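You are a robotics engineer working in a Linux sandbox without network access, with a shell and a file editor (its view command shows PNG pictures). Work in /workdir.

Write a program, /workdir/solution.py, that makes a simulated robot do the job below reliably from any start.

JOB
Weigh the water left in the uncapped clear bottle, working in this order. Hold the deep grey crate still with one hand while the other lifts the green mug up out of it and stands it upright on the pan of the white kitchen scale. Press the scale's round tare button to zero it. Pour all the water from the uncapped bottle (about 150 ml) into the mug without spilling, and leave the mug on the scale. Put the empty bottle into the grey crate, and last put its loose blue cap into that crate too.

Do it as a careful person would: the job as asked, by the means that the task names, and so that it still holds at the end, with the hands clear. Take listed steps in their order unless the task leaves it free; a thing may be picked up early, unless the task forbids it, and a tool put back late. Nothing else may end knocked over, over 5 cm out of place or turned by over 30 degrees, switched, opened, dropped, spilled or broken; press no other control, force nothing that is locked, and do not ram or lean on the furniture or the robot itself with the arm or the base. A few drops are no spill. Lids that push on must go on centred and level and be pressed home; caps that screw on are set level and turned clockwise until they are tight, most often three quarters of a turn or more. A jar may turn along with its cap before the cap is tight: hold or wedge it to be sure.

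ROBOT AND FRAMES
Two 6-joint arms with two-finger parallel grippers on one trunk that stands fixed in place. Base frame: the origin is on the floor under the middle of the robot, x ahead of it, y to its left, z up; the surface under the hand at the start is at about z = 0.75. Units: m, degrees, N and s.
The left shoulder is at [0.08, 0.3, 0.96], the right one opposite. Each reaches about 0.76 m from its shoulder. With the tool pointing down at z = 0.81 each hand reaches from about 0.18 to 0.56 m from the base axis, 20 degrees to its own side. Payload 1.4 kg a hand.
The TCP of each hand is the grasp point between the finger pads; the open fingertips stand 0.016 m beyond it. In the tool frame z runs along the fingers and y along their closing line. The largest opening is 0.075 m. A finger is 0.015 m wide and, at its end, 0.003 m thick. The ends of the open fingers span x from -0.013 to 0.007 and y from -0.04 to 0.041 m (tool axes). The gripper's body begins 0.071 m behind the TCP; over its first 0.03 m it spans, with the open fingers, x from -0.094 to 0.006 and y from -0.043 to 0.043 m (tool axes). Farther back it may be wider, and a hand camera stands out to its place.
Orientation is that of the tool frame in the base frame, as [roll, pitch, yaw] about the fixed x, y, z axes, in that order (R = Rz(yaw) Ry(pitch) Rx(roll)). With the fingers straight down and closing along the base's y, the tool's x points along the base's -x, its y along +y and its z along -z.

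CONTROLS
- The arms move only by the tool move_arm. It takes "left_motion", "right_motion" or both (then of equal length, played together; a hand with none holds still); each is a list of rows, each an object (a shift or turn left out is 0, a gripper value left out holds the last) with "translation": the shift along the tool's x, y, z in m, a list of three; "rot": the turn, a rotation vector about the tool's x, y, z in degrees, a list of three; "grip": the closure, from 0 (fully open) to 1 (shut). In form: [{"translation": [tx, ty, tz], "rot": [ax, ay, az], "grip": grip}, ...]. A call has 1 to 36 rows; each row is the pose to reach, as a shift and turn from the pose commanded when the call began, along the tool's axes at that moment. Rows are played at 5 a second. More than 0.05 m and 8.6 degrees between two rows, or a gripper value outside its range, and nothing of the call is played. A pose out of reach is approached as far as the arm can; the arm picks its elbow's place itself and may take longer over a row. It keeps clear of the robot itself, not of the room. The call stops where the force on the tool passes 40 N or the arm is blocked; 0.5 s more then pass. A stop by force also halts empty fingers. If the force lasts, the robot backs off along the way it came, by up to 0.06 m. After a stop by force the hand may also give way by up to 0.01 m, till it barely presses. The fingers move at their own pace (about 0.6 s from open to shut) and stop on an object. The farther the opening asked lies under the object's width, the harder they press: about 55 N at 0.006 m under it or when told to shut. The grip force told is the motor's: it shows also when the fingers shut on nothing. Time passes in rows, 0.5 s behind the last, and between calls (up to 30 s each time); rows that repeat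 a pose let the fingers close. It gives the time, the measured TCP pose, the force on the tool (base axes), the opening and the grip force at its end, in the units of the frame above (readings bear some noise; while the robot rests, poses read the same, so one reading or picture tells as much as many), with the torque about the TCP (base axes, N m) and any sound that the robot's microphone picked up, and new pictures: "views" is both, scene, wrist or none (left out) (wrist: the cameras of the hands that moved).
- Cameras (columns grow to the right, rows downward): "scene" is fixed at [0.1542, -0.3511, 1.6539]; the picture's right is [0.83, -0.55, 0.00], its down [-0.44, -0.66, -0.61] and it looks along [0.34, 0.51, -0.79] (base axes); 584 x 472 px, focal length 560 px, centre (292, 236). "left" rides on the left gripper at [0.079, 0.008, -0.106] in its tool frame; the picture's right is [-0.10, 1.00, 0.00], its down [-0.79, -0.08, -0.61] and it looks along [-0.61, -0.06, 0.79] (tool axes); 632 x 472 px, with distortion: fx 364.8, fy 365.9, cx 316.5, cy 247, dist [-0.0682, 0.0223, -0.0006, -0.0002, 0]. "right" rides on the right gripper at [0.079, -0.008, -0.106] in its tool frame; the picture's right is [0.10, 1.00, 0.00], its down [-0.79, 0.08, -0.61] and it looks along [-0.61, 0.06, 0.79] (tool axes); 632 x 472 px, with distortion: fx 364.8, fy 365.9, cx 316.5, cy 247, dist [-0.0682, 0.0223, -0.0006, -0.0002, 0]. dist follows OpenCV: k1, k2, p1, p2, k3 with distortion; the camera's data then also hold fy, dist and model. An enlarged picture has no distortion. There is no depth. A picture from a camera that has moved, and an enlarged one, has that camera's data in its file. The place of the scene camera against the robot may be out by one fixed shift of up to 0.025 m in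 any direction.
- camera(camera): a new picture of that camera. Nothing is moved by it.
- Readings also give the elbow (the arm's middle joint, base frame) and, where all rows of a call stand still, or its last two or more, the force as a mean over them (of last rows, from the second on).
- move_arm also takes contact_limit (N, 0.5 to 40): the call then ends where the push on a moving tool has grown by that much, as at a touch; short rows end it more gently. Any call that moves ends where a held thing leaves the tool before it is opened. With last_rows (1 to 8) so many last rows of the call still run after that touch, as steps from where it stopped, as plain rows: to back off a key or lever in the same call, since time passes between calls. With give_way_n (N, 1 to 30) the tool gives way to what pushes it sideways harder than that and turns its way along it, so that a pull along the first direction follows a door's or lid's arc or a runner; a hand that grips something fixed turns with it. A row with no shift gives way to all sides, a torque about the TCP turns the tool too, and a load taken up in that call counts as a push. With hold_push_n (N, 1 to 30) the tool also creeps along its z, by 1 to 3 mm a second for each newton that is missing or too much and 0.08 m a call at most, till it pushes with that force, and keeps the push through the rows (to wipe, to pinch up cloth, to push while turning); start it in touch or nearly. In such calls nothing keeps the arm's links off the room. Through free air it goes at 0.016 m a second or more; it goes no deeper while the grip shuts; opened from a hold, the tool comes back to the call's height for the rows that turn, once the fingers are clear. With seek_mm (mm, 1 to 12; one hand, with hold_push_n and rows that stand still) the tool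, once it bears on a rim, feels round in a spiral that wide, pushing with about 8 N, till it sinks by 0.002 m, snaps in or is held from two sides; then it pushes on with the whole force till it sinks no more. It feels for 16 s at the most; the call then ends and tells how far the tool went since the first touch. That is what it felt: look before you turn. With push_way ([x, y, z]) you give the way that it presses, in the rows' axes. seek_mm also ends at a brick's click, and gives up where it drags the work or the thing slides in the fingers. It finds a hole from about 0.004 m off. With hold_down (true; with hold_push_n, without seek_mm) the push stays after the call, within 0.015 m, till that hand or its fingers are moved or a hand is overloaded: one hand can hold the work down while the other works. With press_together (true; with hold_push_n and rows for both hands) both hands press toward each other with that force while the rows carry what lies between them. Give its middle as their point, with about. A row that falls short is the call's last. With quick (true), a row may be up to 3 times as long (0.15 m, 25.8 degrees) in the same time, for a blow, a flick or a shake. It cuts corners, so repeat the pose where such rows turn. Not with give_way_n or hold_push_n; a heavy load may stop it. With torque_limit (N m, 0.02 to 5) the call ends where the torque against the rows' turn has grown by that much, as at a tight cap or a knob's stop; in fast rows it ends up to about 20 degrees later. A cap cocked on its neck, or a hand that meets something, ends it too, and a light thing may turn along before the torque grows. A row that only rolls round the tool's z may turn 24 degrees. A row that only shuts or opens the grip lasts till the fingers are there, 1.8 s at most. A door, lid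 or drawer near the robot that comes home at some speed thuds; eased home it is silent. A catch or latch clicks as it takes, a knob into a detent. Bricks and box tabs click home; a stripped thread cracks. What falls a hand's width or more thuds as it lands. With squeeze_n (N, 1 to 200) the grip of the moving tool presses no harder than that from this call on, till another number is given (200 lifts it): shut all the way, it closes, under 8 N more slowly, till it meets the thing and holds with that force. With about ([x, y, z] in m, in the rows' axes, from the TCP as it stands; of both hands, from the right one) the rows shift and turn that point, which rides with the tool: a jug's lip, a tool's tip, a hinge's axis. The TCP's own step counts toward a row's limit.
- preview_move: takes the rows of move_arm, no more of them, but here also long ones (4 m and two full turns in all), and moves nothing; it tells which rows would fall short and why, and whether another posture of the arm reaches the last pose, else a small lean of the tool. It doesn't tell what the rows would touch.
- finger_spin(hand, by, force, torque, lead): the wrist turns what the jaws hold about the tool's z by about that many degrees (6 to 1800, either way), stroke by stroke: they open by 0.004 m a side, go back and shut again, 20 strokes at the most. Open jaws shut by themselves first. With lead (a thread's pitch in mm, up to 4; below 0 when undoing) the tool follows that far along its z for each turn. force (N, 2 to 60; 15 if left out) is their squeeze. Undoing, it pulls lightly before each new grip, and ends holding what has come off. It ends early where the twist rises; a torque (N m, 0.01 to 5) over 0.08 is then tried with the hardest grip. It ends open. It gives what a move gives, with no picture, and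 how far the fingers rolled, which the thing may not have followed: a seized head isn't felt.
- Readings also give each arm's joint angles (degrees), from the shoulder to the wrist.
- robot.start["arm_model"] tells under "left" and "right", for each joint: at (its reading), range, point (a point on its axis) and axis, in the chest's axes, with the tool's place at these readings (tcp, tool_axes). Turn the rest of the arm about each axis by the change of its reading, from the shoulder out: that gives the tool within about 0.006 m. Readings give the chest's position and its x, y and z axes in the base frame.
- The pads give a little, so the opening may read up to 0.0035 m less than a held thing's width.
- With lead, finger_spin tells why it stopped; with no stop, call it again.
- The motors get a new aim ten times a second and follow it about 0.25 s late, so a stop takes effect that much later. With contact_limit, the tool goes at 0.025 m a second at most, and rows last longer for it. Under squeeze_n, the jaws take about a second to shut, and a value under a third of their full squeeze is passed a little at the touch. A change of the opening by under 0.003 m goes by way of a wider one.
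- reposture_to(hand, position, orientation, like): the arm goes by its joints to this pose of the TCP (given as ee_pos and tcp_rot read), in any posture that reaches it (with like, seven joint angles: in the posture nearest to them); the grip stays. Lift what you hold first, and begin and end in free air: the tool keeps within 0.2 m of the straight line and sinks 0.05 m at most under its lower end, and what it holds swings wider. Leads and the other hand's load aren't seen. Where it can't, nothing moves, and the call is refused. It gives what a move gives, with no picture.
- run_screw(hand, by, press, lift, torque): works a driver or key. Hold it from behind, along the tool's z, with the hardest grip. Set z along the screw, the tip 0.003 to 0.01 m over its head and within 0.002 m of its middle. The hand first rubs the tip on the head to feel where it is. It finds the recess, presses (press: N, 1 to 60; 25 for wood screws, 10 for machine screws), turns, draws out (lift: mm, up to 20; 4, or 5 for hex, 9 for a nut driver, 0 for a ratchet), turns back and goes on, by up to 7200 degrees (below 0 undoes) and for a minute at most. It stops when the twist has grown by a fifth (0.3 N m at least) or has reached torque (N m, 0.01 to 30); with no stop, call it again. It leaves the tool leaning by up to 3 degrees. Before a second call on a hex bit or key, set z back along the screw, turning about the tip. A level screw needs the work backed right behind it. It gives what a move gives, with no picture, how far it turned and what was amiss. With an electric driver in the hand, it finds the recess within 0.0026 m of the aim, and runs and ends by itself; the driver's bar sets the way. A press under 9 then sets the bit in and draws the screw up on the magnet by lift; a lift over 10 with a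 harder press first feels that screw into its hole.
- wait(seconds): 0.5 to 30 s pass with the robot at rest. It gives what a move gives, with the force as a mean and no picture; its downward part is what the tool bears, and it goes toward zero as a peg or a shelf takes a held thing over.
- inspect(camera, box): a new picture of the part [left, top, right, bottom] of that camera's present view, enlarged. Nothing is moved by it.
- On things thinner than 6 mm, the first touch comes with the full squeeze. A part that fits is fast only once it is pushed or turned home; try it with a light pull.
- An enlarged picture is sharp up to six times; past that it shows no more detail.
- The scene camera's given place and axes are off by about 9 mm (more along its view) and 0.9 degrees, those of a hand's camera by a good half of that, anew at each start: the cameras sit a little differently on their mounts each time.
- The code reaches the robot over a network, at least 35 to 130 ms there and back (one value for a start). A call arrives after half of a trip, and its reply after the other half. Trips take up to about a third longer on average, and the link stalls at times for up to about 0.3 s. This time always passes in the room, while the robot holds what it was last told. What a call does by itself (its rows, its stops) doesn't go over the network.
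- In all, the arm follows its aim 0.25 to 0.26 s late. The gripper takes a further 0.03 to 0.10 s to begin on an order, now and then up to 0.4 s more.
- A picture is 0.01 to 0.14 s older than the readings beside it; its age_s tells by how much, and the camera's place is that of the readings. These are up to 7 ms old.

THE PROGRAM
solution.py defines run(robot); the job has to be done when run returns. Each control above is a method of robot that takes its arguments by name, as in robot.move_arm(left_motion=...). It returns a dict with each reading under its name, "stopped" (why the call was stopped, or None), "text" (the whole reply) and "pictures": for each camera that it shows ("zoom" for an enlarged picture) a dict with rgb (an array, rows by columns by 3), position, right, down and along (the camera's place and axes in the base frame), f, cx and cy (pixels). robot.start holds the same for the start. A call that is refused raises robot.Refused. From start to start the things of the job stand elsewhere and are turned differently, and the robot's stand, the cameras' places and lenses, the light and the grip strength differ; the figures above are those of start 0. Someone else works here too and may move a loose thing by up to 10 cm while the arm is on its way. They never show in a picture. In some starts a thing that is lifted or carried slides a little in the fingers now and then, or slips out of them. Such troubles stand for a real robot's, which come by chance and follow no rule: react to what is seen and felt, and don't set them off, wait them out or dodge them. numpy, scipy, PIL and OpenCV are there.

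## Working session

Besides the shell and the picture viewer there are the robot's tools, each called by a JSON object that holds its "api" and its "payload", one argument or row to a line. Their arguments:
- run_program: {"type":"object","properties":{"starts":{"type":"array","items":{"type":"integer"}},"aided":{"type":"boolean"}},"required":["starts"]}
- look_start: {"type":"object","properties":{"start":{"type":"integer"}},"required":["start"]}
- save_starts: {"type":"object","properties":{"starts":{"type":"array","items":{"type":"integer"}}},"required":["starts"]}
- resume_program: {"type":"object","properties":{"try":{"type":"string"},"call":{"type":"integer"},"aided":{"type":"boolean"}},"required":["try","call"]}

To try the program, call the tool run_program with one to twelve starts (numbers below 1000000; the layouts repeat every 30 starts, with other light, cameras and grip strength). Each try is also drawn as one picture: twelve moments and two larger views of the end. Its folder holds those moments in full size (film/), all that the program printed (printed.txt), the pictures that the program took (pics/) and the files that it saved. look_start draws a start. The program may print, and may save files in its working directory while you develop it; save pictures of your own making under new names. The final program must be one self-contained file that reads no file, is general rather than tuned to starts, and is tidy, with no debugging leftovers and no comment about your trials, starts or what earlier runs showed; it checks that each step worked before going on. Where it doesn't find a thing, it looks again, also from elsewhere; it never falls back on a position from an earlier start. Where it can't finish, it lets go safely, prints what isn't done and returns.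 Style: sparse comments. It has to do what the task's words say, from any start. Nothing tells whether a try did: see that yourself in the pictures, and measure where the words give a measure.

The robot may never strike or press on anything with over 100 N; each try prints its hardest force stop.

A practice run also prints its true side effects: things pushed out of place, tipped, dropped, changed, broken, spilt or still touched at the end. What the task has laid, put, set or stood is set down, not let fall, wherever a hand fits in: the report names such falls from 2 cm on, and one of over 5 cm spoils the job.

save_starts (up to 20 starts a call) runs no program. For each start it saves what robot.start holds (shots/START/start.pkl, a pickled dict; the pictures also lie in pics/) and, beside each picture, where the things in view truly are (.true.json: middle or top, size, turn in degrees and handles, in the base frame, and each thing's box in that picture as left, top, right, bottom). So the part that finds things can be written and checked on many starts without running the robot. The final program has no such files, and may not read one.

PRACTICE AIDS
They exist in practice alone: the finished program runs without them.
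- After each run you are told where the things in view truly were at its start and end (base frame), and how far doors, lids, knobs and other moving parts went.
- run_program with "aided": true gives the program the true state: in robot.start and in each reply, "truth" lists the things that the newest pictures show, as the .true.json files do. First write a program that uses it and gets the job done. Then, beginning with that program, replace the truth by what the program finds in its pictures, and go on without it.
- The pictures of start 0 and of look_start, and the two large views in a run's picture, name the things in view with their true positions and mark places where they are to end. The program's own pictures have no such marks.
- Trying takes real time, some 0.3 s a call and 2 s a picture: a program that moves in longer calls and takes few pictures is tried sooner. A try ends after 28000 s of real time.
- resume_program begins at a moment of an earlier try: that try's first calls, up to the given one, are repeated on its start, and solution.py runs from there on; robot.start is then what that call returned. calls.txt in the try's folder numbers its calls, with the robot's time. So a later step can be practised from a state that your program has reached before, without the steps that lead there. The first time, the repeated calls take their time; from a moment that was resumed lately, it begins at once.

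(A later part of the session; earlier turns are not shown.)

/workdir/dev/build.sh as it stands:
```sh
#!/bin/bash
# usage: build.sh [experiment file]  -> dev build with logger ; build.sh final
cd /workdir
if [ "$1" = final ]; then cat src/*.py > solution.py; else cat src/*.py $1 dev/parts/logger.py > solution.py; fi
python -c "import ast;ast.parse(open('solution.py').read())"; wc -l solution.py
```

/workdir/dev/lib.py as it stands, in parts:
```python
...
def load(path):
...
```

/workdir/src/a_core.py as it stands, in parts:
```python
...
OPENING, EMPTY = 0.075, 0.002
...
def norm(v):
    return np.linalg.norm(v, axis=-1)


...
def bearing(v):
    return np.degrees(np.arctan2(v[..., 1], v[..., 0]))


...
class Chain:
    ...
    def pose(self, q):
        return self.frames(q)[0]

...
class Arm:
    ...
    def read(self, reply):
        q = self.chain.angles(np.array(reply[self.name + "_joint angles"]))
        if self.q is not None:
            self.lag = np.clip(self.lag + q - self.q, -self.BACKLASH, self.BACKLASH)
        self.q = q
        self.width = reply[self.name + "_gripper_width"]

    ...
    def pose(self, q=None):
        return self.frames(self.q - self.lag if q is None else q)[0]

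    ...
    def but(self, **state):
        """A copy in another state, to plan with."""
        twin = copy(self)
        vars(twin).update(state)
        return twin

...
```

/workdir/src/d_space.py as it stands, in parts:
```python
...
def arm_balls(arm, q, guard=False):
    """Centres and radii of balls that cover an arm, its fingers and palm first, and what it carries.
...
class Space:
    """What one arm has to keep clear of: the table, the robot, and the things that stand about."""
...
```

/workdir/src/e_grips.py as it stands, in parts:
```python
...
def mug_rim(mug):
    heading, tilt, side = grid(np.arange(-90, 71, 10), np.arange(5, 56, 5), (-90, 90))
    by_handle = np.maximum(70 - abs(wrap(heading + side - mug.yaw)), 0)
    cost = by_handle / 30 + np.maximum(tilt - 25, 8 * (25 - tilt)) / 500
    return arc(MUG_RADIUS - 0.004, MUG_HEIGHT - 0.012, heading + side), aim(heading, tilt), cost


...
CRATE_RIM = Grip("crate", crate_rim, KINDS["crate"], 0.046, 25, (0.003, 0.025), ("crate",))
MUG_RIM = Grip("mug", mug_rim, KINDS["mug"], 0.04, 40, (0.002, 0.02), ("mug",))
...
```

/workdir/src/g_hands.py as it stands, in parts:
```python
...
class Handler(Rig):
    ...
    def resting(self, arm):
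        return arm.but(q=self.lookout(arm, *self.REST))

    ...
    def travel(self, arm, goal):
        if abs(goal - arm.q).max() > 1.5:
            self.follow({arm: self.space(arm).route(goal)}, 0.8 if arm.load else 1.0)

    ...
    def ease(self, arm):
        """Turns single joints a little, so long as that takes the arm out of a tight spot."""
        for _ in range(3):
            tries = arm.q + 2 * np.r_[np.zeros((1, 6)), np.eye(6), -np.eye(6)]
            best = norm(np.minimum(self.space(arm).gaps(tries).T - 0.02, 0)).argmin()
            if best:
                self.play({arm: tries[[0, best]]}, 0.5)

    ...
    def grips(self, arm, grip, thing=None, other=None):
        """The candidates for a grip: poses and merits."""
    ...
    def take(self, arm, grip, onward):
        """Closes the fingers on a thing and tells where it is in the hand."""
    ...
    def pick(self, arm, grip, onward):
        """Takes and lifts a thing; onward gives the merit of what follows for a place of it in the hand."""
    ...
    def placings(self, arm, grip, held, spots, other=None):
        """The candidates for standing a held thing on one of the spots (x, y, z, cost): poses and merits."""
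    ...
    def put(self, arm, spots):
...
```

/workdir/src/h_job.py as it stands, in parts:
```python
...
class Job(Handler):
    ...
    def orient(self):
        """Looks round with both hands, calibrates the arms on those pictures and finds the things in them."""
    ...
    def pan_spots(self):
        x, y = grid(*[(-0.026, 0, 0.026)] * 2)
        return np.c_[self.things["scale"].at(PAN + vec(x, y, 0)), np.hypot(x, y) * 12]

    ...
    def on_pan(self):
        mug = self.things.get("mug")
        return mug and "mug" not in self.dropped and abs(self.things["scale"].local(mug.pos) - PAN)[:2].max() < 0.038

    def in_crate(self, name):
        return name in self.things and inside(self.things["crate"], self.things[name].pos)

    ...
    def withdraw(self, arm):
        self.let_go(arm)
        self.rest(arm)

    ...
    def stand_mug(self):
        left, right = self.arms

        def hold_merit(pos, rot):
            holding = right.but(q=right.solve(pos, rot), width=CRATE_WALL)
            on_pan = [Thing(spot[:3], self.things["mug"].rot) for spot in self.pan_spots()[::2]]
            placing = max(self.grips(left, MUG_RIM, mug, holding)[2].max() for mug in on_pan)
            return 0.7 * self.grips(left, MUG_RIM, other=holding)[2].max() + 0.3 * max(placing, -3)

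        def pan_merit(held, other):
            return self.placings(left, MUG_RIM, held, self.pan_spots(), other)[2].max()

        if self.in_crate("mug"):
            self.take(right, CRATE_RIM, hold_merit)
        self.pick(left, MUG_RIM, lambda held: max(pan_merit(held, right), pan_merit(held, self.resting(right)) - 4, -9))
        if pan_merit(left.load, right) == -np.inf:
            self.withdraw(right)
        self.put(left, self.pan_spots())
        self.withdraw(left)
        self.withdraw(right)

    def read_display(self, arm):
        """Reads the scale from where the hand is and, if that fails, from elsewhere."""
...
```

```bash
cd /workdir && ls dev dev/parts; grep -l "preview" dev/parts/* dev/*.py; grep -rh "other arm" runs/*/printed.txt runs/*/trace.txt 2>/dev/null | cut -c1-300 | sort | uniq -c | sort -rn | head; cat dev/parts/logger.py; cat dev/parts/none.py
```

```text
dev:
a.png
anchor.py
anchor2.py
b.png
build.sh
calib_test.py
design.py
ends.py
fitmodel.py
fitmodel2.py
fitmodel3.py
geom.py
kin0.py
lib.py
m0.png
m1.png
m2.png
m3.png
montage.py
off.py
parts
plan0.py
plan1.py
plan2.py
plan3.py
prevdata.pkl
sfm.py
sim.py
t1.py
t10.py
t11.py
t12.py
t13.py
t14.py
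t15.py
t16.py
t17.py
t18.py
t19.py
t2.py
t20.py
t21.py
t22.py
t23.py
t24.py
t25.py
t26.py
t27.py
t28.py
t29.py
t3.py
t30.py
t31.py
t32.py
t33.py
t34.py
t35.py
t36.py
t37.py
t38.py
t39.py
t4.py
t40.py
t41.py
t42.py
t43.py
t44.py
t45.py
t46.py
t47.py
t48.py
t49.py
t5.py
t50.py
t51.py
t52.py
t53.py
t6.py
t7.py
t8.py
t9.py
tips.py
views.py

dev/parts:
base0.py
exp1.py
exp2.py
exp3.py
exp4.py
exp5.py
exp6.py
exp7.py
logger.py
none.py
rig0.py
dev/parts/exp6.py
      1 {'stopped': None, 'text': 'left hand would fall short: row 33, 34, 35, 36 (row 33: the arm would meet the other arm; short by 0.013 m and 1.0 degrees; another posture of the arm reaches the last pose)', 'left hand would fall short': 'row 33, 34, 35, 36 (row 33: the arm would meet the other arm; shor
      1 Trouble: a move was stopped: row 7 (row 7: the arm would meet the other arm; short by 0.007 m and 1.0 degrees).
      1 Trouble: a move was stopped: row 2 (row 2: the arm would meet the other arm; short by 0.009 m and 1.0 degrees).
      1 Trouble: a move was stopped: row 1 (row 1: the arm would meet the other arm; short by 0.007 m and 1.0 degrees).
      1 Trouble: a move was stopped: row 1 (row 1: the arm would meet the other arm; short by 0.006 m and 1.0 degrees).
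      1 Trouble: a move was stopped: row 1 (row 1: the arm would meet the other arm; short by 0.005 m and 1.0 degrees).
      1 Trouble: a move was stopped: row 1 (row 1: the arm would meet the other arm; short by 0.003 m and 1.0 degrees).
      1 72 play STOP row 1 (row 1: the arm would meet the other arm; short by 0.007 m and 1.0 degrees)
      1 72 FAILURE in travel a move was stopped: row 1 (row 1: the arm would meet the other arm; short by 0.007 m and 1.0 degrees)
      1 70 play STOP row 7 (row 7: the arm would meet the other arm; short by 0.007 m and 1.0 degrees)

import pickle as _pickle
class _Log:
    def __init__(self, robot):
        self._r = robot; self.start = robot.start; self.Refused = robot.Refused
        self._f = open("log.pkl", "wb"); self._n = 0
        self._put("start", {}, robot.start)
    def _put(self, name, kw, reply):
        r = dict(reply)
        if r.get("pictures"):
            r["pictures"] = {c: {**p, "rgb": cv2.imencode(".png", p["rgb"])[1]} for c, p in r["pictures"].items()}
        _pickle.dump((name, kw, r), self._f); self._f.flush()
    def __getattr__(self, name):
        def call(**kw):
            reply = getattr(self._r, name)(**kw)
            self._n += 1
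            self._put(name, kw, reply)
            return reply
        return call
_run = run
def run(robot):
    _run(_Log(robot))

_TRUTH = {}
_tf = None
def _desc(rot):
    z = rot[:, 2]; return f"h{bearing(-rot[:,0]+z):.0f} t{np.degrees(np.arccos(-z[2])):.0f}"
def _note(self, *a):
    global _tf
    _tf = _tf or open("trace.txt", "w")
    print(self.robot._n, *a, file=_tf, flush=True)
def _true(name):
    t = _TRUTH.get({"crate": "spare crate", "scale": "kitchen scale", "mug": "mug", "bottle": "water bottle", "cap": "lid"}[name])
    if not t or "centre" not in t: return None
    p = vec(*t["centre"][:2], t["foot_top_z"][0])
    if name == "mug": p = p + arc(-0.019, 0, t["yaw"])
    return p
_put0 = _Log._put
def _put1(self, name, kw, reply):
    if reply.get("truth"):
        _TRUTH.clear(); _TRUTH.update({t["name"]: t for t in reply["truth"]})
    _put0(self, name, kw, reply)
_Log._put = _put1
def _wrap(name, show):
    f = getattr(Job, name, None)
    if f is None: return
    def g(self, *a, **k):
        try: r = f(self, *a, **k)
        except Failure as e:
            if not getattr(e, "noted", 0): _note(self, "FAILURE in", name, e); e.noted = 1
            raise
        s = show(self, r, *a, **k)
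        if s: _note(self, name, s)
        return r
    setattr(Job, name, g)
def _mm(v): return np.round(np.asarray(v) * 1000).astype(int).tolist()
_wrap("spot", lambda s, r, name, views, *a, **k: f"{name} {bool(r)} {_mm(s.things[name].pos)} s{s.things[name].score:.2f} n{len(views)}" + (f" err{_mm(s.things[name].pos - _true(name))}" if _true(name) is not None else ""))
_wrap("choose", lambda s, r, arm, grip, *a: f"{arm.name} {grip.candidates.__name__} {_desc(r[1])} {_mm(r[0] - s.things[grip.name].pos)}")
_wrap("take", lambda s, r, arm, *a: f"w{arm.width*1000:.1f} f{s.reply[arm.name + '_grasp_force']}")
_wrap("press_down", lambda s, r, arm, pos, rot, *a: f"{_desc(rot)} off{_mm(arm.pose(arm.q)[0] - pos)} cmd{_mm(arm.pose(arm.command - arm.trim - arm.lead)[0] - pos)} F{s.reply[arm.name + '_ft_force']}")
_wrap("play", lambda s, r, *a, **k: r and f"STOP {r}")
for _n in ("travel", "find", "put", "pick", "pour", "tare", "work"): _wrap(_n, lambda *a, **k: None)
_wrap("confirm", lambda s, r, arm, name, *a: f"{name} {bool(r)} s{s.things[name].score:.2f}" + (f" err{_mm(s.things[name].pos - _true(name))}" if _true(name) is not None else ""))
def _load(s, r, arm):
    th = arm.load.carried_to(*arm.pose()); n = arm.grip.name
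    t = _TRUTH.get({"mug": "mug", "bottle": "water bottle", "cap": "lid"}[n])
    c = {"mug": [.019, 0, .0475], "bottle": [0, 0, .1065], "cap": [0, 0, .0065]}[n]
    return f"{n} w{arm.width*1000:.1f} s{arm.load.score:.2f} lean{th.lean:.0f}" + (f" true{t['tilt']} err{_mm(th.at(c) - t['centre'])}" if t else "")
_wrap("check_load", _load)
def _save(self, tag):
    d = {k: v for k, v in self.__dict__.items() if k not in ("robot", "reply", "label", "steps")}
    import io
    class P(_pickle.Pickler):
        def reducer_override(self, o):
            if isinstance(o, type) and o.__name__ in ("Arm", "Chain", "Thing"): return eval, (o.__name__,)
            if type(o).__name__ in ("Arm", "Chain", "Thing"): return dict, ({"_cls": type(o).__name__, **o.__dict__},)
            if type(o).__name__ == "Grip": return str, ("GRIP:" + next(k for k, v in globals().items() if v is o),)
            return NotImplemented
    with open(f"state_{tag}_{self.robot._n}.pkl", "wb") as f: P(f).dump(d)
def _restore(robot, path):
    memo = {}
    def back(o):
        if isinstance(o, dict) and "_cls" in o:
            if id(o) not in memo:
                memo[id(o)] = x = object.__new__(globals()[o["_cls"]]); x.__dict__.update({k: back(v) for k, v in o.items() if k != "_cls"})
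            return memo[id(o)]
        if isinstance(o, dict): return {k: back(v) for k, v in o.items()}
        if isinstance(o, (list, tuple)): return type(o)(back(v) for v in o)
        if isinstance(o, str) and o.startswith("GRIP:"): return globals()[o[5:]]
        return o
    j = object.__new__(Job); _i = Handler.__init__; Handler.__init__ = lambda *a: None; Job.__init__(j, robot); Handler.__init__ = _i
    j.__dict__.update(back(_pickle.load(open(path, "rb")))); j.robot = robot
    return j
for _n in ("orient", "stand_mug", "tare", "pour", "stow_bottle"): _wrap(_n, lambda s, *a, _n=_n, **k: _save(s, _n))
_wrap("free", lambda s, r, arm: arm.name)
_wrap("abandon", lambda s, r, arm: arm.name)
_g0 = grams_shown
_ZOOMS = []
def grams_shown(view, scale):
    r = _g0(view, scale); _ZOOMS.append(r); return r
_wrap("read_display", lambda s, r, arm: (str(_ZOOMS), _ZOOMS.clear())[0])
```

```bash
cd /workdir && cat dev/parts/exp6.py; ls runs | grep -E "start(17|47|77|107|21)$"; for d in $(ls -d runs/*start{17,47,77,107} 2>/dev/null); do echo $d; ls $d | tr '\n' ' '; echo; grep -E "choose|press_down|STOP|FAIL" $d/trace.txt | head -4; done
```

```text
def run(robot):
    import pickle
    j = Job(robot); L, R = j.arms
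    for a in j.arms: a.SAG = Arm.SAG * 0
    rng = np.random.default_rng(int(robot.start["left_ee_pos"][0] * 1e4)); out = []
    def gap(ql, qr):
        (c1, r1), (c2, r2) = arm_balls(L, ql), arm_balls(R, qr)
        return (norm(c1[..., :, None, :] - c2[..., None, :, :]) - r1[:, None] - r2).min((-1, -2))
    while len(out) < 400:
        crate = Thing(vec(rng.uniform(.45, .57), rng.uniform(.16, .3), TABLE), np.eye(3))
        off, rot, _ = crate_rim(crate); i = rng.integers(len(off))
        qr = R.solve(crate.pos + off[i] + UP * rng.choice([0, 0, .06]), rot[i])
        p = vec(crate.pos[0] + rng.uniform(-.08, .04), crate.pos[1] + rng.uniform(-.34, -.0), rng.uniform(.85, 1.06))
        ql = L.solve(p, aim(rng.uniform(-90, 40), rng.uniform(20, 60)))
        if min(L.chain.slack(ql), R.chain.slack(qr)) < 3: continue
        if not -0.03 < gap(ql, qr) < 0.02: continue
        q0 = L.solve(vec(.42, .33, 1.08), aim(0, 35))
        s = np.linspace(0, 1, 200)[:, None]; path = q0 + s * (ql - q0); g = gap(path, qr)
        if g[0] < .06: continue
        k = np.argmax(g < 0.05)
        pl = np.r_[np.linspace(L.q, q0, 7)[1:], np.linspace(q0, path[k], 5)[1:], np.linspace(path[k], ql, 27)[1:]]
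        pr = np.r_[np.linspace(R.q, qr, 7)[1:], np.tile(qr, (30, 1))]
        kw = {}
        for a, q in ((L, pl), (R, pr)):
            o = Thing(*a.chain.forward(a.q)[:2]); pos, rr, _ = a.chain.forward(q)
            kw[a.name + "_motion"] = [{"translation": t.tolist(), "rot": r.tolist()} for t, r in zip(o.local(pos), turn_of(o.rot.T @ rr))]
        try: r = robot.preview_move(**kw)
        except robot.Refused as e: print(e); continue
        out.append((pl, pr, r))
        if len(out) < 4: print(r)
    pickle.dump(out, open("prev.pkl", "wb"))
006_start17
011_start17
012_start17
015_start47
015_start77
016_start107
017_start21
runs/006_start17
calls.txt film film.png log.pkl pics printed.txt solution.py x.pkl 
runs/011_start17
calls.txt film film.png log.pkl pics printed.txt solution.py state_orient_31.pkl trace.txt x.pkl 
32 choose right crate_rim h90 t55 [-194, -48, 161]
37 FAILURE in choose the left hand has no way to the mug
43 FAILURE in find the crate is not to be seen
44 FAILURE in find the crate is not to be seen
runs/012_start17
calls.txt film film.png log.pkl pics printed.txt solution.py state_orient_34.pkl state_pour_139.pkl state_stand_mug_67.pkl state_stow_bottle_163.pkl state_tare_83.pkl trace.txt x.pkl 
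35 choose right crate_rim h-0 t80 [-112, -143, 165]
41 choose left mug_rim h-30 t40 [17, 30, 83]
60 press_down h0 t40 off[2, -1, 2] cmd[0, 0, -5] F[-3.1, 2.1, -1.0]
69 choose right tare_button h59 t50 [-97, -54, 35]
runs/015_start47
calls.txt film film.png log.pkl pics printed.txt solution.py state_orient_34.pkl state_pour_134.pkl state_stand_mug_65.pkl state_stow_bottle_161.pkl state_tare_81.pkl trace.txt x.pkl 
35 choose right crate_rim h90 t60 [-194, -94, 165]
40 choose left mug_rim h-30 t35 [17, 30, 83]
61 press_down h-10 t35 off[0, 0, 4] cmd[0, 0, -1] F[-1.2, 1.3, -2.2]
67 choose right tare_button h59 t50 [-97, -53, 35]
runs/015_start77
calls.txt film film.png log.pkl pics printed.txt solution.py state_orient_110.pkl state_orient_34.pkl state_pour_216.pkl state_stand_mug_145.pkl state_stow_bottle_238.pkl state_tare_161.pkl trace.txt x.pkl 
35 choose right crate_rim h90 t60 [-194, -94, 165]
40 choose left mug_rim h-30 t35 [17, 30, 83]
47 choose left mug_rim h-50 t10 [27, 22, 83]
59 FAILURE in put there is no room to set the mug down
runs/016_start107
calls.txt film film.png log.pkl pics printed.txt solution.py state_orient_34.pkl state_pour_151.pkl state_stand_mug_82.pkl state_stow_bottle_180.pkl state_tare_99.pkl trace.txt 
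35 choose right crate_rim h90 t60 [-194, -93, 165]
40 choose left mug_rim h-30 t35 [17, 30, 83]
47 choose left mug_rim h30 t55 [17, -30, 83]
54 choose left mug_rim h40 t45 [22, -27, 83]grep: runs/006_start17/trace.txt: No such file or directory
```

```bash
cd /workdir && cat > dev/t54.py <<'EOF'
from dev.sim import *
import re
j=Dry(17,None);L,R=j.arms
D=pickle.load(open('dev/prevdata.pkl','rb'));print(type(D),len(D),type(D[0]),[getattr(x,'shape',x) for x in D[0]])
EOF
python -m dev.t54; ls runs/*/prev.pkl; grep -l prevdata dev/*.py
```

```text
<class 'list'> 10108 <class 'tuple'> [(6,), (6,), 0]
runs/013_start0/prev.pkl
dev/t27.py
dev/t28.py
dev/t34.py
dev/t54.py
```

```bash
cd /workdir && cat > dev/t54.py <<'EOF'
from dev.sim import *
j=Dry(0,None);L,R=j.arms
D=pickle.load(open('dev/prevdata.pkl','rb'))
ql=np.array([d[0] for d in D]);qr=np.array([d[1] for d in D]);y=np.array([d[2] for d in D])
print(np.unique(y,return_counts=True))
L=L.but(width=.075);R=R.but(width=.075)
def gap(a,b,guard):
    (c1,r1),(c2,r2)=arm_balls(L,a,guard),arm_balls(R,b,guard)
    return (norm(c1[...,:,None,:]-c2[...,None,:,:])-r1[:,None]-r2).min((-1,-2))
g=np.concatenate([gap(ql[i:i+500],qr[i:i+500],True) for i in range(0,len(y),500)])*1000
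pr=R.chain.pose(qr)[1];pl=L.chain.pose(ql)
head=bearing(pr[...,2]);tilt=np.degrees(np.arccos(-pr[:,2,2]))
for name,sel in(('all',y>-1),('h0 t>70, left low',(abs(head)<20)&(tilt>70)&(pl[0][:,1]<0.02))):
    print(name)
    for lo in range(-30,20,3):
        k=sel&(g>=lo)&(g<lo+3);print(' ',lo,k.sum(),(y[k]>0).sum())
EOF
python -m dev.t54; sed -n 1,25p dev/t27.py
```

```text
(array([0, 1]), array([9968,  140]))
all
  -30 115 4
  -27 179 1
  -24 218 13
  -21 265 9
  -18 270 8
  -15 270 15
  -12 295 17
  -9 342 26
  -6 348 15
  -3 400 14
  0 401 6
  3 424 5
  6 481 3
  9 452 1
  12 478 1
  15 492 0
  18 469 0
h0 t>70, left low
  -30 5 0
  -27 5 0
  -24 7 0
  -21 17 1
  -18 8 0
  -15 17 2
  -12 15 1
  -9 25 5
  -6 23 0
  -3 26 2
  0 15 0
  3 18 0
  6 18 1
  9 16 1
  12 24 0
  15 19 0
  18 10 0
from dev.off import *
import re,collections
out=pickle.load(open('runs/013_start0/prev.pkl','rb'));s=load('runs/013_start0')[0][2]
A=[Arm(h,s) for h in('left','right')]
for a in A: a.SAG=Arm.SAG*0
print(collections.Counter(re.sub(r'[\d.]+,? ?','',o[2]['text'])[:130] for o in out).most_common(6))
def DD(ql,qr):
    (c1,r1),(c2,r2)=arm_balls(A[0],ql),arm_balls(A[1],qr)
    return norm(c1[...,:,None,:]-c2[...,None,:,:])-r1[:,None]-r2
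part=lambda i:['fing','palm','wrist','cam','up','elbow','fore','link'][np.searchsorted([18,22,24,27,30,31,35],i,'right')]
hit=collections.defaultdict(list);ok=collections.defaultdict(list);data=[]
for pl,pr,r in out:
    m=re.search(r'left hand would fall short: row (\d+).*?\(row \d+: ([^;]*);',r['text'])
    if 'right hand' in r['text'] and not m: continue
    if m and ('other arm' not in m[2] or int(m[1])<11): continue
    k=int(m[1])-1 if m else 35
    D=DD(pl[k],pr[k]);i,j=np.unravel_index(D.argmin(),D.shape)
    (hit if m else ok)[part(i),part(j)].append(round(D.min()*1000))
    data+=[(pl[n],pr[n],0) for n in range(9,k+(not m))]+([(pl[k],pr[k],1)] if m else [])
for k in sorted(set(hit)|set(ok)): print(k,'hit',len(hit[k]),np.percentile(hit[k],[0,50,90,100]) if hit[k] else '','ok',len(ok[k]),min(ok[k],default=''))
pickle.dump(data,open('dev/prevdata.pkl','wb'))
```

```bash
cd /workdir && python - <<'EOF'
p='src/h_job.py';s=open(p).read()
old=s[s.index("            return 0.7 * self.grips(left, MUG_RIM, other=holding)"):s.index("        self.withdraw(left)\n        self.withdraw(right)\n\n    def read_display")]
new='''            return 0.7 * self.grips(left, MUG_RIM, other=holding)[2].max() + 0.3 * max(placing, -6)

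        def pan_merit(held):
            merits = [self.placings(left, MUG_RIM, held, spots, other)[2].max() for other in (right, self.resting(right))]
            return max(merits[0], merits[1] - 7, -12)

        if self.in_crate("mug"):
            self.take(right, CRATE_RIM, hold_merit)
        self.pick(left, MUG_RIM, pan_merit)
        lifted = left.q
        try:
            self.put(left, spots)
        except Failure as trouble:
            if not (right.grip and left.load and left.width > EMPTY):
                raise
            print(f"The crate is let go with the mug lifted out but not yet on the scale, since {trouble}.")
            self.ease(left)
            self.travel(left, lifted)
            self.withdraw(right)
            self.put(left, spots)
'''
s=s.replace(old,new)
s=s.replace('''        left, right = self.arms

        def hold_merit''','''        left, right, spots = *self.arms, self.pan_spots()

        def hold_merit''').replace("for spot in self.pan_spots()[::2]]","for spot in spots[::2]]")
open(p,'w').write(s)
EOF
sed -n '/def stand_mug/,/def read_display/p' src/h_job.py; awk 'length>120{print FILENAME": "FNR": "length}' src/*.py
(for s in 1 2 3 4 5; do python -m dev.sim stand_mug $s 17; done > /tmp/a.txt & for s in 6 7 8 9 10; do python -m dev.sim stand_mug $s 17; done > /tmp/b.txt; wait); cat /tmp/a.txt /tmp/b.txt
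```

```text
    def stand_mug(self):
        left, right, spots = *self.arms, self.pan_spots()

        def hold_merit(pos, rot):
            holding = right.but(q=right.solve(pos, rot), width=CRATE_WALL)
            on_pan = [Thing(spot[:3], self.things["mug"].rot) for spot in spots[::2]]
            placing = max(self.grips(left, MUG_RIM, mug, holding)[2].max() for mug in on_pan)
            return 0.7 * self.grips(left, MUG_RIM, other=holding)[2].max() + 0.3 * max(placing, -6)

        def pan_merit(held):
            merits = [self.placings(left, MUG_RIM, held, spots, other)[2].max() for other in (right, self.resting(right))]
            return max(merits[0], merits[1] - 7, -12)

        if self.in_crate("mug"):
            self.take(right, CRATE_RIM, hold_merit)
        self.pick(left, MUG_RIM, pan_merit)
        lifted = left.q
        try:
            self.put(left, spots)
        except Failure as trouble:
            if not (right.grip and left.load and left.width > EMPTY):
                raise
            print(f"The crate is let go with the mug lifted out but not yet on the scale, since {trouble}.")
            self.ease(left)
            self.travel(left, lifted)
            self.withdraw(right)
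            self.put(left, spots)
        self.withdraw(left)
        self.withdraw(right)

    def read_display(self, arm):
src/h_job.py: 82: 122
The crate is let go with the mug lifted out but not yet on the scale, since there is no room to set the mug down.
17 [0.5591 0.1777] 9s rows208 r:crate_rim h90 t60 m1.0 | l:mug_rim h-30 t40 m1.0 | EARLY | put [ 0.52 -0.11] h-20 t40 crate34
17 [0.5593 0.182 ] 12s rows222 r:crate_rim h0 t80 m0.7 | l:mug_rim h-40 t35 m1.0 | put [ 0.52 -0.09] h-0 t35 arm14
17 [0.5593 0.1824] 8s rows213 r:crate_rim h0 t77 m1.0 | l:mug_rim h-40 t35 m1.0 | put [ 0.52 -0.08] h-0 t35 arm13
17 [0.5607 0.183 ] 8s rows214 r:crate_rim h0 t77 m1.0 | l:mug_rim h-40 t40 m1.0 | put [ 0.54 -0.08] h-0 t40 arm17
17 [0.5572 0.1776] 6s rows213 r:crate_rim h0 t77 m1.0 | l:mug_rim h-30 t35 m1.0 | put [ 0.52 -0.09] h-0 t35 arm18
17 [0.5611 0.1804] 9s rows216 r:crate_rim h0 t77 m1.0 | l:mug_rim h-40 t35 m1.0 | put [ 0.52 -0.09] h-0 t35 arm11
17 [0.5627 0.1807] 10s rows214 r:crate_rim h0 t80 m0.7 | l:mug_rim h-40 t35 m1.0 | put [ 0.52 -0.08] h-0 t35 arm17
The crate is let go with the mug lifted out but not yet on the scale, since there is no room to set the mug down.
17 [0.5607 0.18  ] 5s rows206 r:crate_rim h90 t60 m1.0 | l:mug_rim h-30 t35 m1.0 | EARLY | put [ 0.52 -0.09] h-10 t35 crate30
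17 [0.5561 0.174 ] 9s rows213 r:crate_rim h0 t77 m1.0 | l:mug_rim h-30 t40 m1.0 | put [ 0.52 -0.08] h10 t40 arm15
17 [0.5625 0.1816] 7s rows214 r:crate_rim h0 t77 m1.0 | l:mug_rim h-40 t35 m1.0 | put [ 0.52 -0.09] h-0 t35 arm18
```

```bash
cd /workdir && sed -i 's/grid(np.arange(-90, 71, 10), np.arange(5, 56, 5), (-90, 90))/grid(np.arange(-90, 71, 10), np.arange(5, 56, 2.5), (-90, 90))/' src/e_grips.py && python - <<'EOF'
p='src/h_job.py';s=open(p).read()
s=s.replace('''            merits = [self.placings(left, MUG_RIM, held, spots, other)[2].max() for other in (right, self.resting(right))]
            return max(merits[0], merits[1] - 7, -12)
''','''            return max(self.placings(left, MUG_RIM, held, spots, right)[2].max(),
                       self.placings(left, MUG_RIM, held, spots, self.resting(right))[2].max() - 7, -12)
''')
open(p,'w').write(s)
EOF
(for s in 1 2 3 11 12; do python -m dev.sim stand_mug $s 17; done > /tmp/a.txt & for s in 8 13 14 15 16; do python -m dev.sim stand_mug $s 17; done > /tmp/b.txt; wait); cat /tmp/a.txt /tmp/b.txt
```

```text
The crate is let go with the mug lifted out but not yet on the scale, since there is no room to set the mug down.
17 [0.5591 0.1777] 12s rows202 r:crate_rim h0 t80 m0.7 | l:mug_rim h-30 t38 m1.0 | EARLY | put [ 0.52 -0.09] h-0 t37 crate30
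17 [0.5593 0.182 ] 12s rows218 r:crate_rim h0 t80 m0.7 | l:mug_rim h-40 t38 m1.0 | put [ 0.52 -0.09] h-0 t37 arm15
17 [0.5593 0.1824] 10s rows215 r:crate_rim h0 t77 m1.0 | l:mug_rim h-40 t38 m1.0 | put [ 0.52 -0.08] h-0 t37 arm17
17 [0.5576 0.1803] 14s rows216 r:crate_rim h0 t80 m0.7 | l:mug_rim h-30 t35 m1.0 | put [ 0.52 -0.09] h-0 t35 arm21
17 [0.5592 0.1801] 9s rows214 r:crate_rim h0 t77 m1.0 | l:mug_rim h-30 t35 m1.0 | put [ 0.52 -0.08] h-0 t35 arm16
17 [0.5607 0.18  ] 10s rows217 r:crate_rim h0 t80 m0.7 | l:mug_rim h-30 t38 m1.0 | put [ 0.52 -0.09] h-0 t37 arm10
17 [0.5631 0.1815] 8s rows214 r:crate_rim h0 t77 m1.0 | l:mug_rim h-30 t35 m1.0 | put [ 0.52 -0.08] h-0 t35 arm13
17 [0.5592 0.1805] 11s rows217 r:crate_rim h0 t80 m0.7 | l:mug_rim h-30 t40 m1.0 | put [ 0.52 -0.09] h-0 t40 arm12
17 [0.5618 0.1815] 13s rows216 r:crate_rim h0 t80 m0.7 | l:mug_rim h-40 t35 m1.0 | put [ 0.52 -0.08] h-0 t35 arm19
The crate is let go with the mug lifted out but not yet on the scale, since there is no room to set the mug down.
17 [0.5608 0.1789] 10s rows206 r:crate_rim h90 t60 m1.0 | l:mug_rim h-40 t38 m0.9 | EARLY | put [ 0.52 -0.08] h-0 t37 crate29
```

```bash
cd /workdir && cat > dev/parts/exp8.py <<'EOF'

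_BLIND = [0.025]
_gaps = Space.gaps
def _blind_gaps(self, q):
    g = _gaps(self, q)
    if self.arm.berth: _BLIND[0] = 0
    if self.arm.name == "left": g[-2:] += _BLIND[0]
    return g
Space.gaps = _blind_gaps
def _work(self):
    self.orient()
    if not self.on_pan(): self.stand_mug()
    self.grams = 150
Job.work = _work
EOF
dev/build.sh dev/parts/exp8.py
```

```text
1601 solution.py
```

{"api": "run_program", "payload": {
  "starts": [17,47,77],
  "aided": true
}}

```text
start 17: the program ran to its end; ended at 148 s after 64 calls; force stops 0; side effects: none; picture: runs/019_start17/film.png
truly, at the start (base frame, m): spare crate middle [0.56, 0.18, 0.835], turned 0.0 degrees; mug middle [0.512, 0.15, 0.809], turned 180.0 degrees; kitchen scale pan top [0.548, -0.11, 0.768], turned -90.0 degrees; water bottle middle [0.427, -0.251, 0.856], turned -87.0 degrees; lid middle [0.66, -0.23, 0.756], turned -90.0 degrees; kitchen scale middle [0.53, -0.11, 0.759], turned -90.0 degrees
truly, at the end (base frame, m): spare crate middle [0.56, 0.18, 0.835], turned 0.0 degrees; mug middle [0.508, -0.096, 0.815], turned -147.0 degrees; kitchen scale pan top [0.548, -0.11, 0.768], turned -90.0 degrees; kitchen scale tare button middle [0.444, -0.165, 0.769], slid to -0.0 (shut 0.0, open 0.002); water bottle middle [0.427, -0.251, 0.856], turned -87.0 degrees; spare crate top [0.56, 0.18, 0.762], turned 0.0 degrees; lid middle [0.66, -0.23, 0.756], turned -90.0 degrees; kitchen scale middle [0.53, -0.11, 0.759], turned -90.0 degrees
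truly, parts that move: kitchen scale tare button slides from 0 (shut) to 2 (open) mm: -0 at the start, -0 to -0 on the way, -0 at the end
Done. The water in the mug weighs 150 g.

start 47: the program ran to its end; ended at 143 s after 63 calls; force stops 0; side effects: none; picture: runs/019_start47/film.png
truly, at the start (base frame, m): spare crate middle [0.56, 0.18, 0.835], turned 0.0 degrees; mug middle [0.512, 0.15, 0.809], turned 180.0 degrees; kitchen scale pan top [0.548, -0.11, 0.768], turned -90.0 degrees; kitchen scale tare button middle [0.444, -0.165, 0.769], slid to -0.0 (shut 0.0, open 0.002); water bottle middle [0.427, -0.251, 0.856], turned -87.0 degrees; lid middle [0.66, -0.23, 0.756], turned -90.0 degrees; kitchen scale middle [0.53, -0.11, 0.759], turned -90.0 degrees
truly, at the end (base frame, m): spare crate middle [0.56, 0.18, 0.835], turned 0.0 degrees; mug middle [0.504, -0.089, 0.815], turned -149.0 degrees; kitchen scale pan top [0.548, -0.11, 0.768], turned -90.0 degrees; kitchen scale tare button middle [0.444, -0.165, 0.769], slid to -0.0 (shut 0.0, open 0.002); water bottle middle [0.427, -0.251, 0.856], turned -87.0 degrees; spare crate top [0.56, 0.18, 0.762], turned 0.0 degrees; lid middle [0.66, -0.23, 0.756], turned -90.0 degrees; kitchen scale middle [0.53, -0.11, 0.759], turned -90.0 degrees
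truly, parts that move: kitchen scale tare button slides from 0 (shut) to 2 (open) mm: -0 at the start, -0 to -0 on the way, -0 at the end
Done. The water in the mug weighs 150 g.

start 77: the program ran to its end; ended at 160 s after 74 calls; force stops 0; side effects: none; picture: runs/019_start77/film.png
truly, at the start (base frame, m): spare crate middle [0.56, 0.18, 0.835], turned 0.0 degrees; mug middle [0.512, 0.15, 0.809], turned 180.0 degrees; kitchen scale pan top [0.548, -0.11, 0.768], turned -90.0 degrees; water bottle middle [0.427, -0.251, 0.856], turned -87.0 degrees; lid middle [0.66, -0.23, 0.756], turned -90.0 degrees; kitchen scale middle [0.53, -0.11, 0.759], turned -90.0 degrees
truly, at the end (base frame, m): spare crate middle [0.56, 0.179, 0.835], turned 0.0 degrees; mug middle [0.512, -0.092, 0.815], turned -146.0 degrees; kitchen scale pan top [0.548, -0.11, 0.768], turned -90.0 degrees; kitchen scale tare button middle [0.444, -0.165, 0.769], slid to -0.0 (shut 0.0, open 0.002); water bottle middle [0.427, -0.251, 0.856], turned -87.0 degrees; spare crate top [0.56, 0.179, 0.762], turned 0.0 degrees; lid middle [0.66, -0.23, 0.756], turned -90.0 degrees; kitchen scale middle [0.53, -0.11, 0.759], turned -90.0 degrees
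truly, parts that move: kitchen scale tare button slides from 0 (shut) to 2 (open) mm: -0 at the start, -0 to -0 on the way, -0 at the end
Done. The water in the mug weighs 150 g.
```

```bash
cd /workdir; for d in runs/019_start*; do echo $d; cat $d/trace.txt | grep -vE "^3[0-9] spot"; done
```

```text
runs/019_start17
35 choose right crate_rim h-0 t77 [-117, -142, 165]
37 confirm crate True s0.45
39 take w10.2 f30.7
40 choose left mug_rim h-30 t38 [17, 30, 83]
42 confirm mug True s0.86 err[-1, 0, -1]
45 take w7.3 f46.0
46 check_load mug w7.2 s0.86 lean2 true2 err[1, 0, 2]
47 check_load mug w7.2 s0.86 lean3 true4 err[1, 2, 2]
56 press_down h-0 t37 off[2, -2, 1] cmd[0, 0, -5] F[3.6, -3.8, 0.1]
60 confirm mug True s0.61 err[-1, -1, -1]
runs/019_start47
35 choose right crate_rim h0 t77 [-116, -144, 165]
37 confirm crate True s0.41
39 take w10.1 f29.8
40 choose left mug_rim h-30 t38 [17, 30, 83]
42 confirm mug True s0.82 err[-1, 1, 0]
45 take w7.4 f45.0
46 check_load mug w7.3 s0.82 lean3 true3 err[0, 0, 0]
47 check_load mug w7.3 s0.82 lean3 true4 err[0, -1, 0]
55 press_down h0 t38 off[1, -1, 5] cmd[0, 0, -1] F[0.0, -0.5, -0.7]
59 confirm mug True s0.59 err[1, 0, 1]
runs/019_start77
35 choose right crate_rim h0 t77 [-115, -144, 165]
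37 confirm crate True s0.46 err[-3, -2, 0]
43 take w10.1 f29.6
44 choose left mug_rim h-30 t38 [17, 30, 83]
46 confirm mug True s0.82 err[-2, 2, 1]
56 take w6.7 f46.6
57 check_load mug w6.6 s0.82 lean2 true2 err[-4, 3, 4]
58 check_load mug w6.6 s0.82 lean3 true4 err[-3, 2, 5]
66 press_down h0 t38 off[2, -2, 4] cmd[0, 0, -1] F[-6.3, 4.7, -2.0]
70 confirm mug True s0.50 err[-2, -1, 2]
```

```bash
cd /workdir && sed -i 's/_BLIND = \[0.025\]/_BLIND = [0.09]/' dev/parts/exp8.py && dev/build.sh dev/parts/exp8.py
```

```text
1601 solution.py
```

{"api": "run_program", "payload": {
  "starts": [17,47,107],
  "aided": true
}}

```text
start 17: the program ran to its end; ended at 179 s after 80 calls; force stops 0; side effects: none; picture: runs/020_start17/film.png
truly, at the start (base frame, m): spare crate middle [0.56, 0.18, 0.835], turned 0.0 degrees; mug middle [0.512, 0.15, 0.809], turned 180.0 degrees; kitchen scale pan top [0.548, -0.11, 0.768], turned -90.0 degrees; water bottle middle [0.427, -0.251, 0.856], turned -87.0 degrees; lid middle [0.66, -0.23, 0.756], turned -90.0 degrees; kitchen scale middle [0.53, -0.11, 0.759], turned -90.0 degrees
truly, at the end (base frame, m): spare crate middle [0.558, 0.178, 0.835], turned 0.0 degrees; mug middle [0.543, -0.126, 0.815], turned -99.0 degrees; kitchen scale pan top [0.548, -0.11, 0.768], turned -90.0 degrees; kitchen scale tare button middle [0.444, -0.165, 0.769], slid to -0.0 (shut 0.0, open 0.002); water bottle middle [0.427, -0.251, 0.856], turned -87.0 degrees; spare crate top [0.558, 0.178, 0.762], turned 0.0 degrees; lid middle [0.66, -0.23, 0.756], turned -90.0 degrees; kitchen scale middle [0.53, -0.11, 0.759], turned -90.0 degrees
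truly, parts that move: kitchen scale tare button slides from 0 (shut) to 2 (open) mm: -0 at the start, -0 to -0 on the way, -0 at the end
The crate is let go with the mug lifted out but not yet on the scale, since a move was stopped: row 20 (row 20: the arm would meet the other arm; short by 0.012 m and 2.0 degrees).
Done. The water in the mug weighs 150 g.

start 47: the program ran to its end; ended at 781 s after 394 calls; force stops 0; side effects: spare crate was pushed out of place; picture: runs/020_start47/film.png
truly, at the start (base frame, m): spare crate middle [0.56, 0.18, 0.835], turned 0.0 degrees; mug middle [0.512, 0.15, 0.809], turned 180.0 degrees; kitchen scale pan top [0.548, -0.11, 0.768], turned -90.0 degrees; kitchen scale tare button middle [0.444, -0.165, 0.769], slid to -0.0 (shut 0.0, open 0.002); water bottle middle [0.427, -0.251, 0.856], turned -87.0 degrees; lid middle [0.66, -0.23, 0.756], turned -90.0 degrees; kitchen scale middle [0.53, -0.11, 0.759], turned -90.0 degrees
truly, at the end (base frame, m): spare crate middle [0.459, 0.487, 0.085], turned -2.0 degrees; mug middle [0.575, 0.2, 0.797], turned -72.0 degrees; kitchen scale pan top [0.548, -0.11, 0.768], turned -90.0 degrees; kitchen scale tare button middle [0.444, -0.165, 0.769], slid to -0.0 (shut 0.0, open 0.002); water bottle middle [0.427, -0.251, 0.856], turned -87.0 degrees; spare crate top [0.459, 0.487, 0.012], turned -2.0 degrees; lid middle [0.66, -0.23, 0.756], turned -90.0 degrees; kitchen scale middle [0.53, -0.11, 0.759], turned -90.0 degrees
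truly, parts that move: kitchen scale tare button slides from 0 (shut) to 2 (open) mm: -0 at the start, -0 to -0 on the way, -0 at the end
The crate is let go with the mug lifted out but not yet on the scale, since a move was stopped: row 17 (row 17: the arm would meet the other arm; short by 0.014 m and 2.0 degrees).
Trouble: row 1 steps farther than a row can; nothing moved.
Trouble: row 1 steps farther than a row can; nothing moved.
Trouble: the crate is not to be seen.
Trouble: the crate is not to be seen.
Trouble: the crate is not to be seen.
Trouble: the crate is not to be seen.
Trouble: the crate is not to be seen.
Trouble: the crate is not to be seen.
Trouble: the crate is not to be seen.
Not done: stand the mug on the scale; zero the scale; pour the water into the mug; read the water's weight; put the bottle into the crate; put the cap into the crate.

start 107: the program ran to its end; ended at 321 s after 153 calls; force stops 0; side effects: none; picture: runs/020_start107/film.png
truly, at the start (base frame, m): spare crate middle [0.56, 0.18, 0.835], turned 0.0 degrees; mug middle [0.512, 0.15, 0.809], turned 180.0 degrees; kitchen scale pan top [0.548, -0.11, 0.768], turned -90.0 degrees; water bottle middle [0.427, -0.251, 0.856], turned -87.0 degrees; spare crate top [0.56, 0.18, 0.762], turned 0.0 degrees; lid middle [0.66, -0.23, 0.756], turned -90.0 degrees; kitchen scale middle [0.53, -0.11, 0.759], turned -90.0 degrees
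truly, at the end (base frame, m): spare crate middle [0.56, 0.187, 0.835], turned -1.0 degrees; mug middle [0.534, -0.117, 0.815], turned -151.0 degrees; kitchen scale pan top [0.548, -0.11, 0.768], turned -90.0 degrees; kitchen scale tare button middle [0.444, -0.165, 0.769], slid to -0.0 (shut 0.0, open 0.002); water bottle middle [0.427, -0.251, 0.856], turned -87.0 degrees; spare crate top [0.56, 0.187, 0.762], turned -1.0 degrees; lid middle [0.66, -0.23, 0.756], turned -90.0 degrees; kitchen scale middle [0.53, -0.11, 0.759], turned -90.0 degrees
truly, parts that move: kitchen scale tare button slides from 0 (shut) to 2 (open) mm: -0 at the start, -0 to -0 on the way, -0 at the end
The crate is let go with the mug lifted out but not yet on the scale, since a move was stopped: row 17 (row 17: the arm would meet the other arm; short by 0.013 m and 2.0 degrees).
Trouble: row 1 steps farther than a row can; nothing moved.
Trouble: row 1 steps farther than a row can; nothing moved.
The crate is let go with the mug lifted out but not yet on the scale, since there is no room to set the mug down.
Done. The water in the mug weighs 150 g.
```

```bash
cd /workdir; for d in runs/020_start{17,47,107}; do echo $d; grep -vE "^3[0-9] spot" $d/trace.txt | head -32 | cut -c1-200; done; cat dev/lib.py
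```

```text
runs/020_start17
35 choose right crate_rim h90 t60 [-194, -94, 165]
37 confirm crate True s0.45
43 take w10.1 f32.1
44 choose left mug_rim h-30 t38 [17, 30, 83]
46 confirm mug False s0.86 err[56, 57, 0]
51 spot mug True [472, 94, 762] s0.80 n2 err[-2, 1, 0]
51 choose left mug_rim h-90 t48 [35, 0, 83]
53 confirm mug True s0.86 err[-1, 1, 0]
56 take w8.8 f34.5
57 check_load mug w8.6 s0.86 lean11 true13 err[-2, -6, 1]
58 play STOP row 20 (row 20: the arm would meet the other arm; short by 0.012 m and 2.0 degrees)
58 FAILURE in travel a move was stopped: row 20 (row 20: the arm would meet the other arm; short by 0.012 m and 2.0 degrees)
66 check_load mug w8.6 s0.86 lean2 true2 err[5, -3, 1]
75 press_down h-4 t48 off[-1, 1, 4] cmd[0, 0, -1] F[6.0, -5.3, -0.7]
79 confirm mug True s0.67 err[0, -1, 0]
runs/020_start47
35 choose right crate_rim h0 t60 [-144, -144, 165]
37 confirm crate True s0.39
39 take w10.3 f29.1
40 choose left mug_rim h-30 t38 [17, 30, 83]
42 confirm mug True s0.83 err[0, 1, -1]
46 take w7.4 f44.7
47 check_load mug w7.3 s0.83 lean3 true2 err[2, 1, 1]
48 play STOP row 17 (row 17: the arm would meet the other arm; short by 0.014 m and 2.0 degrees)
48 FAILURE in travel a move was stopped: row 17 (row 17: the arm would meet the other arm; short by 0.014 m and 2.0 degrees)
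57 free right
62 check_load mug w6.6 s0.83 lean4 true12 err[-6, -4, 1]
74 press_down h50 t37 off[-23, 8, -8] cmd[0, 0, -13] F[-0.7, -0.1, 12.2]
78 confirm mug True s0.40 err[-5, -7, 5]
83 free left
84 free right
116 spot crate False [559, 178, 750] s0.39 n20
121 spot crate False [559, 178, 750] s0.39 n2
123 spot crate False [559, 178, 750] s0.39 n3
125 spot crate False [559, 178, 750] s0.39 n4
125 FAILURE in find the crate is not to be seen
127 free left
128 free right
160 spot crate False [559, 178, 750] s0.39 n20
165 spot crate False [559, 178, 750] s0.39 n2
167 spot crate False [559, 178, 750] s0.39 n3
169 spot crate False [559, 178, 750] s0.39 n4
169 FAILURE in find the crate is not to be seen
171 free left
172 free right
204 spot crate False [559, 178, 750] s0.39 n20
209 spot crate False [559, 178, 750] s0.39 n2
211 spot crate False [559, 178, 750] s0.39 n3
runs/020_start107
35 choose right crate_rim h-0 t60 [-145, -143, 165]
37 confirm crate True s0.45
41 take w10.8 f29.1
42 choose left mug_rim h-30 t38 [17, 30, 83]
44 confirm mug True s0.85 err[-1, -1, -1]
46 take w6.9 f46.4
47 check_load mug w6.8 s0.85 lean3 true3 err[-1, -2, 1]
48 play STOP row 17 (row 17: the arm would meet the other arm; short by 0.013 m and 2.0 degrees)
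48 FAILURE in travel a move was stopped: row 17 (row 17: the arm would meet the other arm; short by 0.013 m and 2.0 degrees)
57 free right
59 play STOP stopped in row 4 (left hand): the arm was blocked; the commanded pose is now the measured one
62 check_load mug w6.3 s0.85 lean6 true14 err[-7, -8, 1]
71 press_down h50 t38 off[-7, 0, 4] cmd[0, 0, -1] F[6.2, -3.1, 3.9]
75 confirm mug False s0.00 err[-13, -16, 0]
80 spot mug True [604, 206, 762] s0.88 n2 err[-1, -3, 0]
81 free left
82 free right
114 spot crate True [557, 184, 750] s0.44 n20
114 spot scale True [527, -110, 750] s0.69 n20 err[-3, 0, 0]
114 spot mug True [602, 206, 762] s0.85 n20 err[-3, -3, 0]
114 spot bottle True [426, -252, 750] s0.93 n20 err[-1, -1, 0]
114 spot cap True [656, -230, 750] s0.83 n20 err[-4, 0, 0]
115 choose right crate_rim h89 t60 [-195, -92, 165]
117 confirm crate True s0.44
119 take w10.3 f26.2
120 choose left mug_rim h30 t45 [-17, 30, 83]
122 confirm mug True s0.49 err[-3, -1, 0]
132 take w10.1 f34.6
133 check_load mug w8.2 s0.49 lean9 true6 err[13, -4, 0]
133 FAILURE in put there is no room to set the mug down
137 check_load mug w8.2 s0.49 lean5 true4 err[6, -12, 2]
146 press_down h-12 t44 off[-1, -3, 6] cmd[0, 0, -1] F[-1.1, 1.2, -0.4]
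import pickle,json,glob,os,numpy as np,cv2
np.set_printoptions(precision=4,suppress=True,linewidth=170)
def load(path):
    if os.path.isdir(path): path=glob.glob(path+'/**/log.pkl',recursive=True)[0]
    out=[]
    with open(path,'rb') as f:
        while True:
            try: n,k,r=pickle.load(f)
            except EOFError: break
            for c,p in (r.get('pictures') or {}).items(): p['rgb']=cv2.imdecode(p['rgb'],1)
            out.append((n,k,r))
    return out
def mont(imgs,cols,scale=1.0):
    h=max(i.shape[0] for i in imgs);w=max(i.shape[1] for i in imgs)
    rows=(len(imgs)+cols-1)//cols
    M=np.zeros((rows*h,cols*w,3),np.uint8)
    for k,i in enumerate(imgs):
        M[(k//cols)*h:(k//cols)*h+i.shape[0],(k%cols)*w:(k%cols)*w+i.shape[1]]=i
    if scale!=1: M=cv2.resize(M,None,fx=scale,fy=scale,interpolation=cv2.INTER_AREA)
    return M
def lab(rgb,t):
    im=rgb[:,:,::-1].copy(); cv2.putText(im,str(t),(5,25),0,0.8,(255,0,255),2); return im
def proj(p,X):
    X=np.atleast_2d(X)-p['position']
    x,y,z=X@p['right'],X@p['down'],X@p['along']
    z=np.where(z>0.01,z,np.nan);x=x/z;y=y/z
    if 'dist' in p:
        k1,k2,p1,p2,k3=p['dist'];r2=x*x+y*y;r2=np.where(r2<2,r2,np.nan);g=1+k1*r2+k2*r2*r2
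        x,y=x*g+2*p1*x*y+p2*(r2+2*x*x),y*g+p1*(r2+2*y*y)+2*p2*x*y
    return np.c_[x*p['f']+p['cx'],y*p.get('fy',p['f'])+p['cy']]
def poly(im,uv,col,s=1):
    for a,b in zip(uv[:-1],uv[1:]):
        if np.isfinite(a).all() and np.isfinite(b).all() and abs(a).max()<3000 and abs(b).max()<3000: cv2.line(im,tuple(np.int32(((a+.5)*s-.5)*16)),tuple(np.int32(((b+.5)*s-.5)*16)),col,1,cv2.LINE_AA,4)
def rect(c,sx,sy,yaw,z):
    t=np.linspace(0,1,15)[:,None];P=np.array([[1,1],[-1,1],[-1,-1],[1,-1],[1,1]])*[sx/2,sy/2]
    Q=np.vstack([a+(b-a)*t for a,b in zip(P[:-1],P[1:])]);a=np.radians(yaw)
    Q=Q@np.array([[np.cos(a),np.sin(a)],[-np.sin(a),np.cos(a)]])+c[:2]
    return np.c_[Q,np.full(len(Q),z)]
def circ(c,r,z):
    t=np.linspace(0,2*np.pi,40);return np.c_[c[0]+r*np.cos(t),c[1]+r*np.sin(t),np.full(40,z)]
def truth(r): return {t['name']:t for t in r['truth']}
def overlay(im,p,T,col=(255,0,255),s=1):
    cr=T['spare crate'];sc=T['kitchen scale'];m=T['mug'];b=T['water bottle'];l=T['lid']
    c=cr.get('centre',cr.get('top'))
    for X in (rect(c,.4,.3,cr['yaw'],.92),rect(sc['centre'],.17,.22,sc['yaw'],.768),circ(m['centre'],.039,.857),circ(b['centre'],.032,.75),circ(b['centre'],.013,.963),circ(l['centre'],.016,.763),circ(np.array(sc['centre'])+[-.086,-.055,0],.009,.769)):
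        poly(im,proj(p,X),col,s)
```

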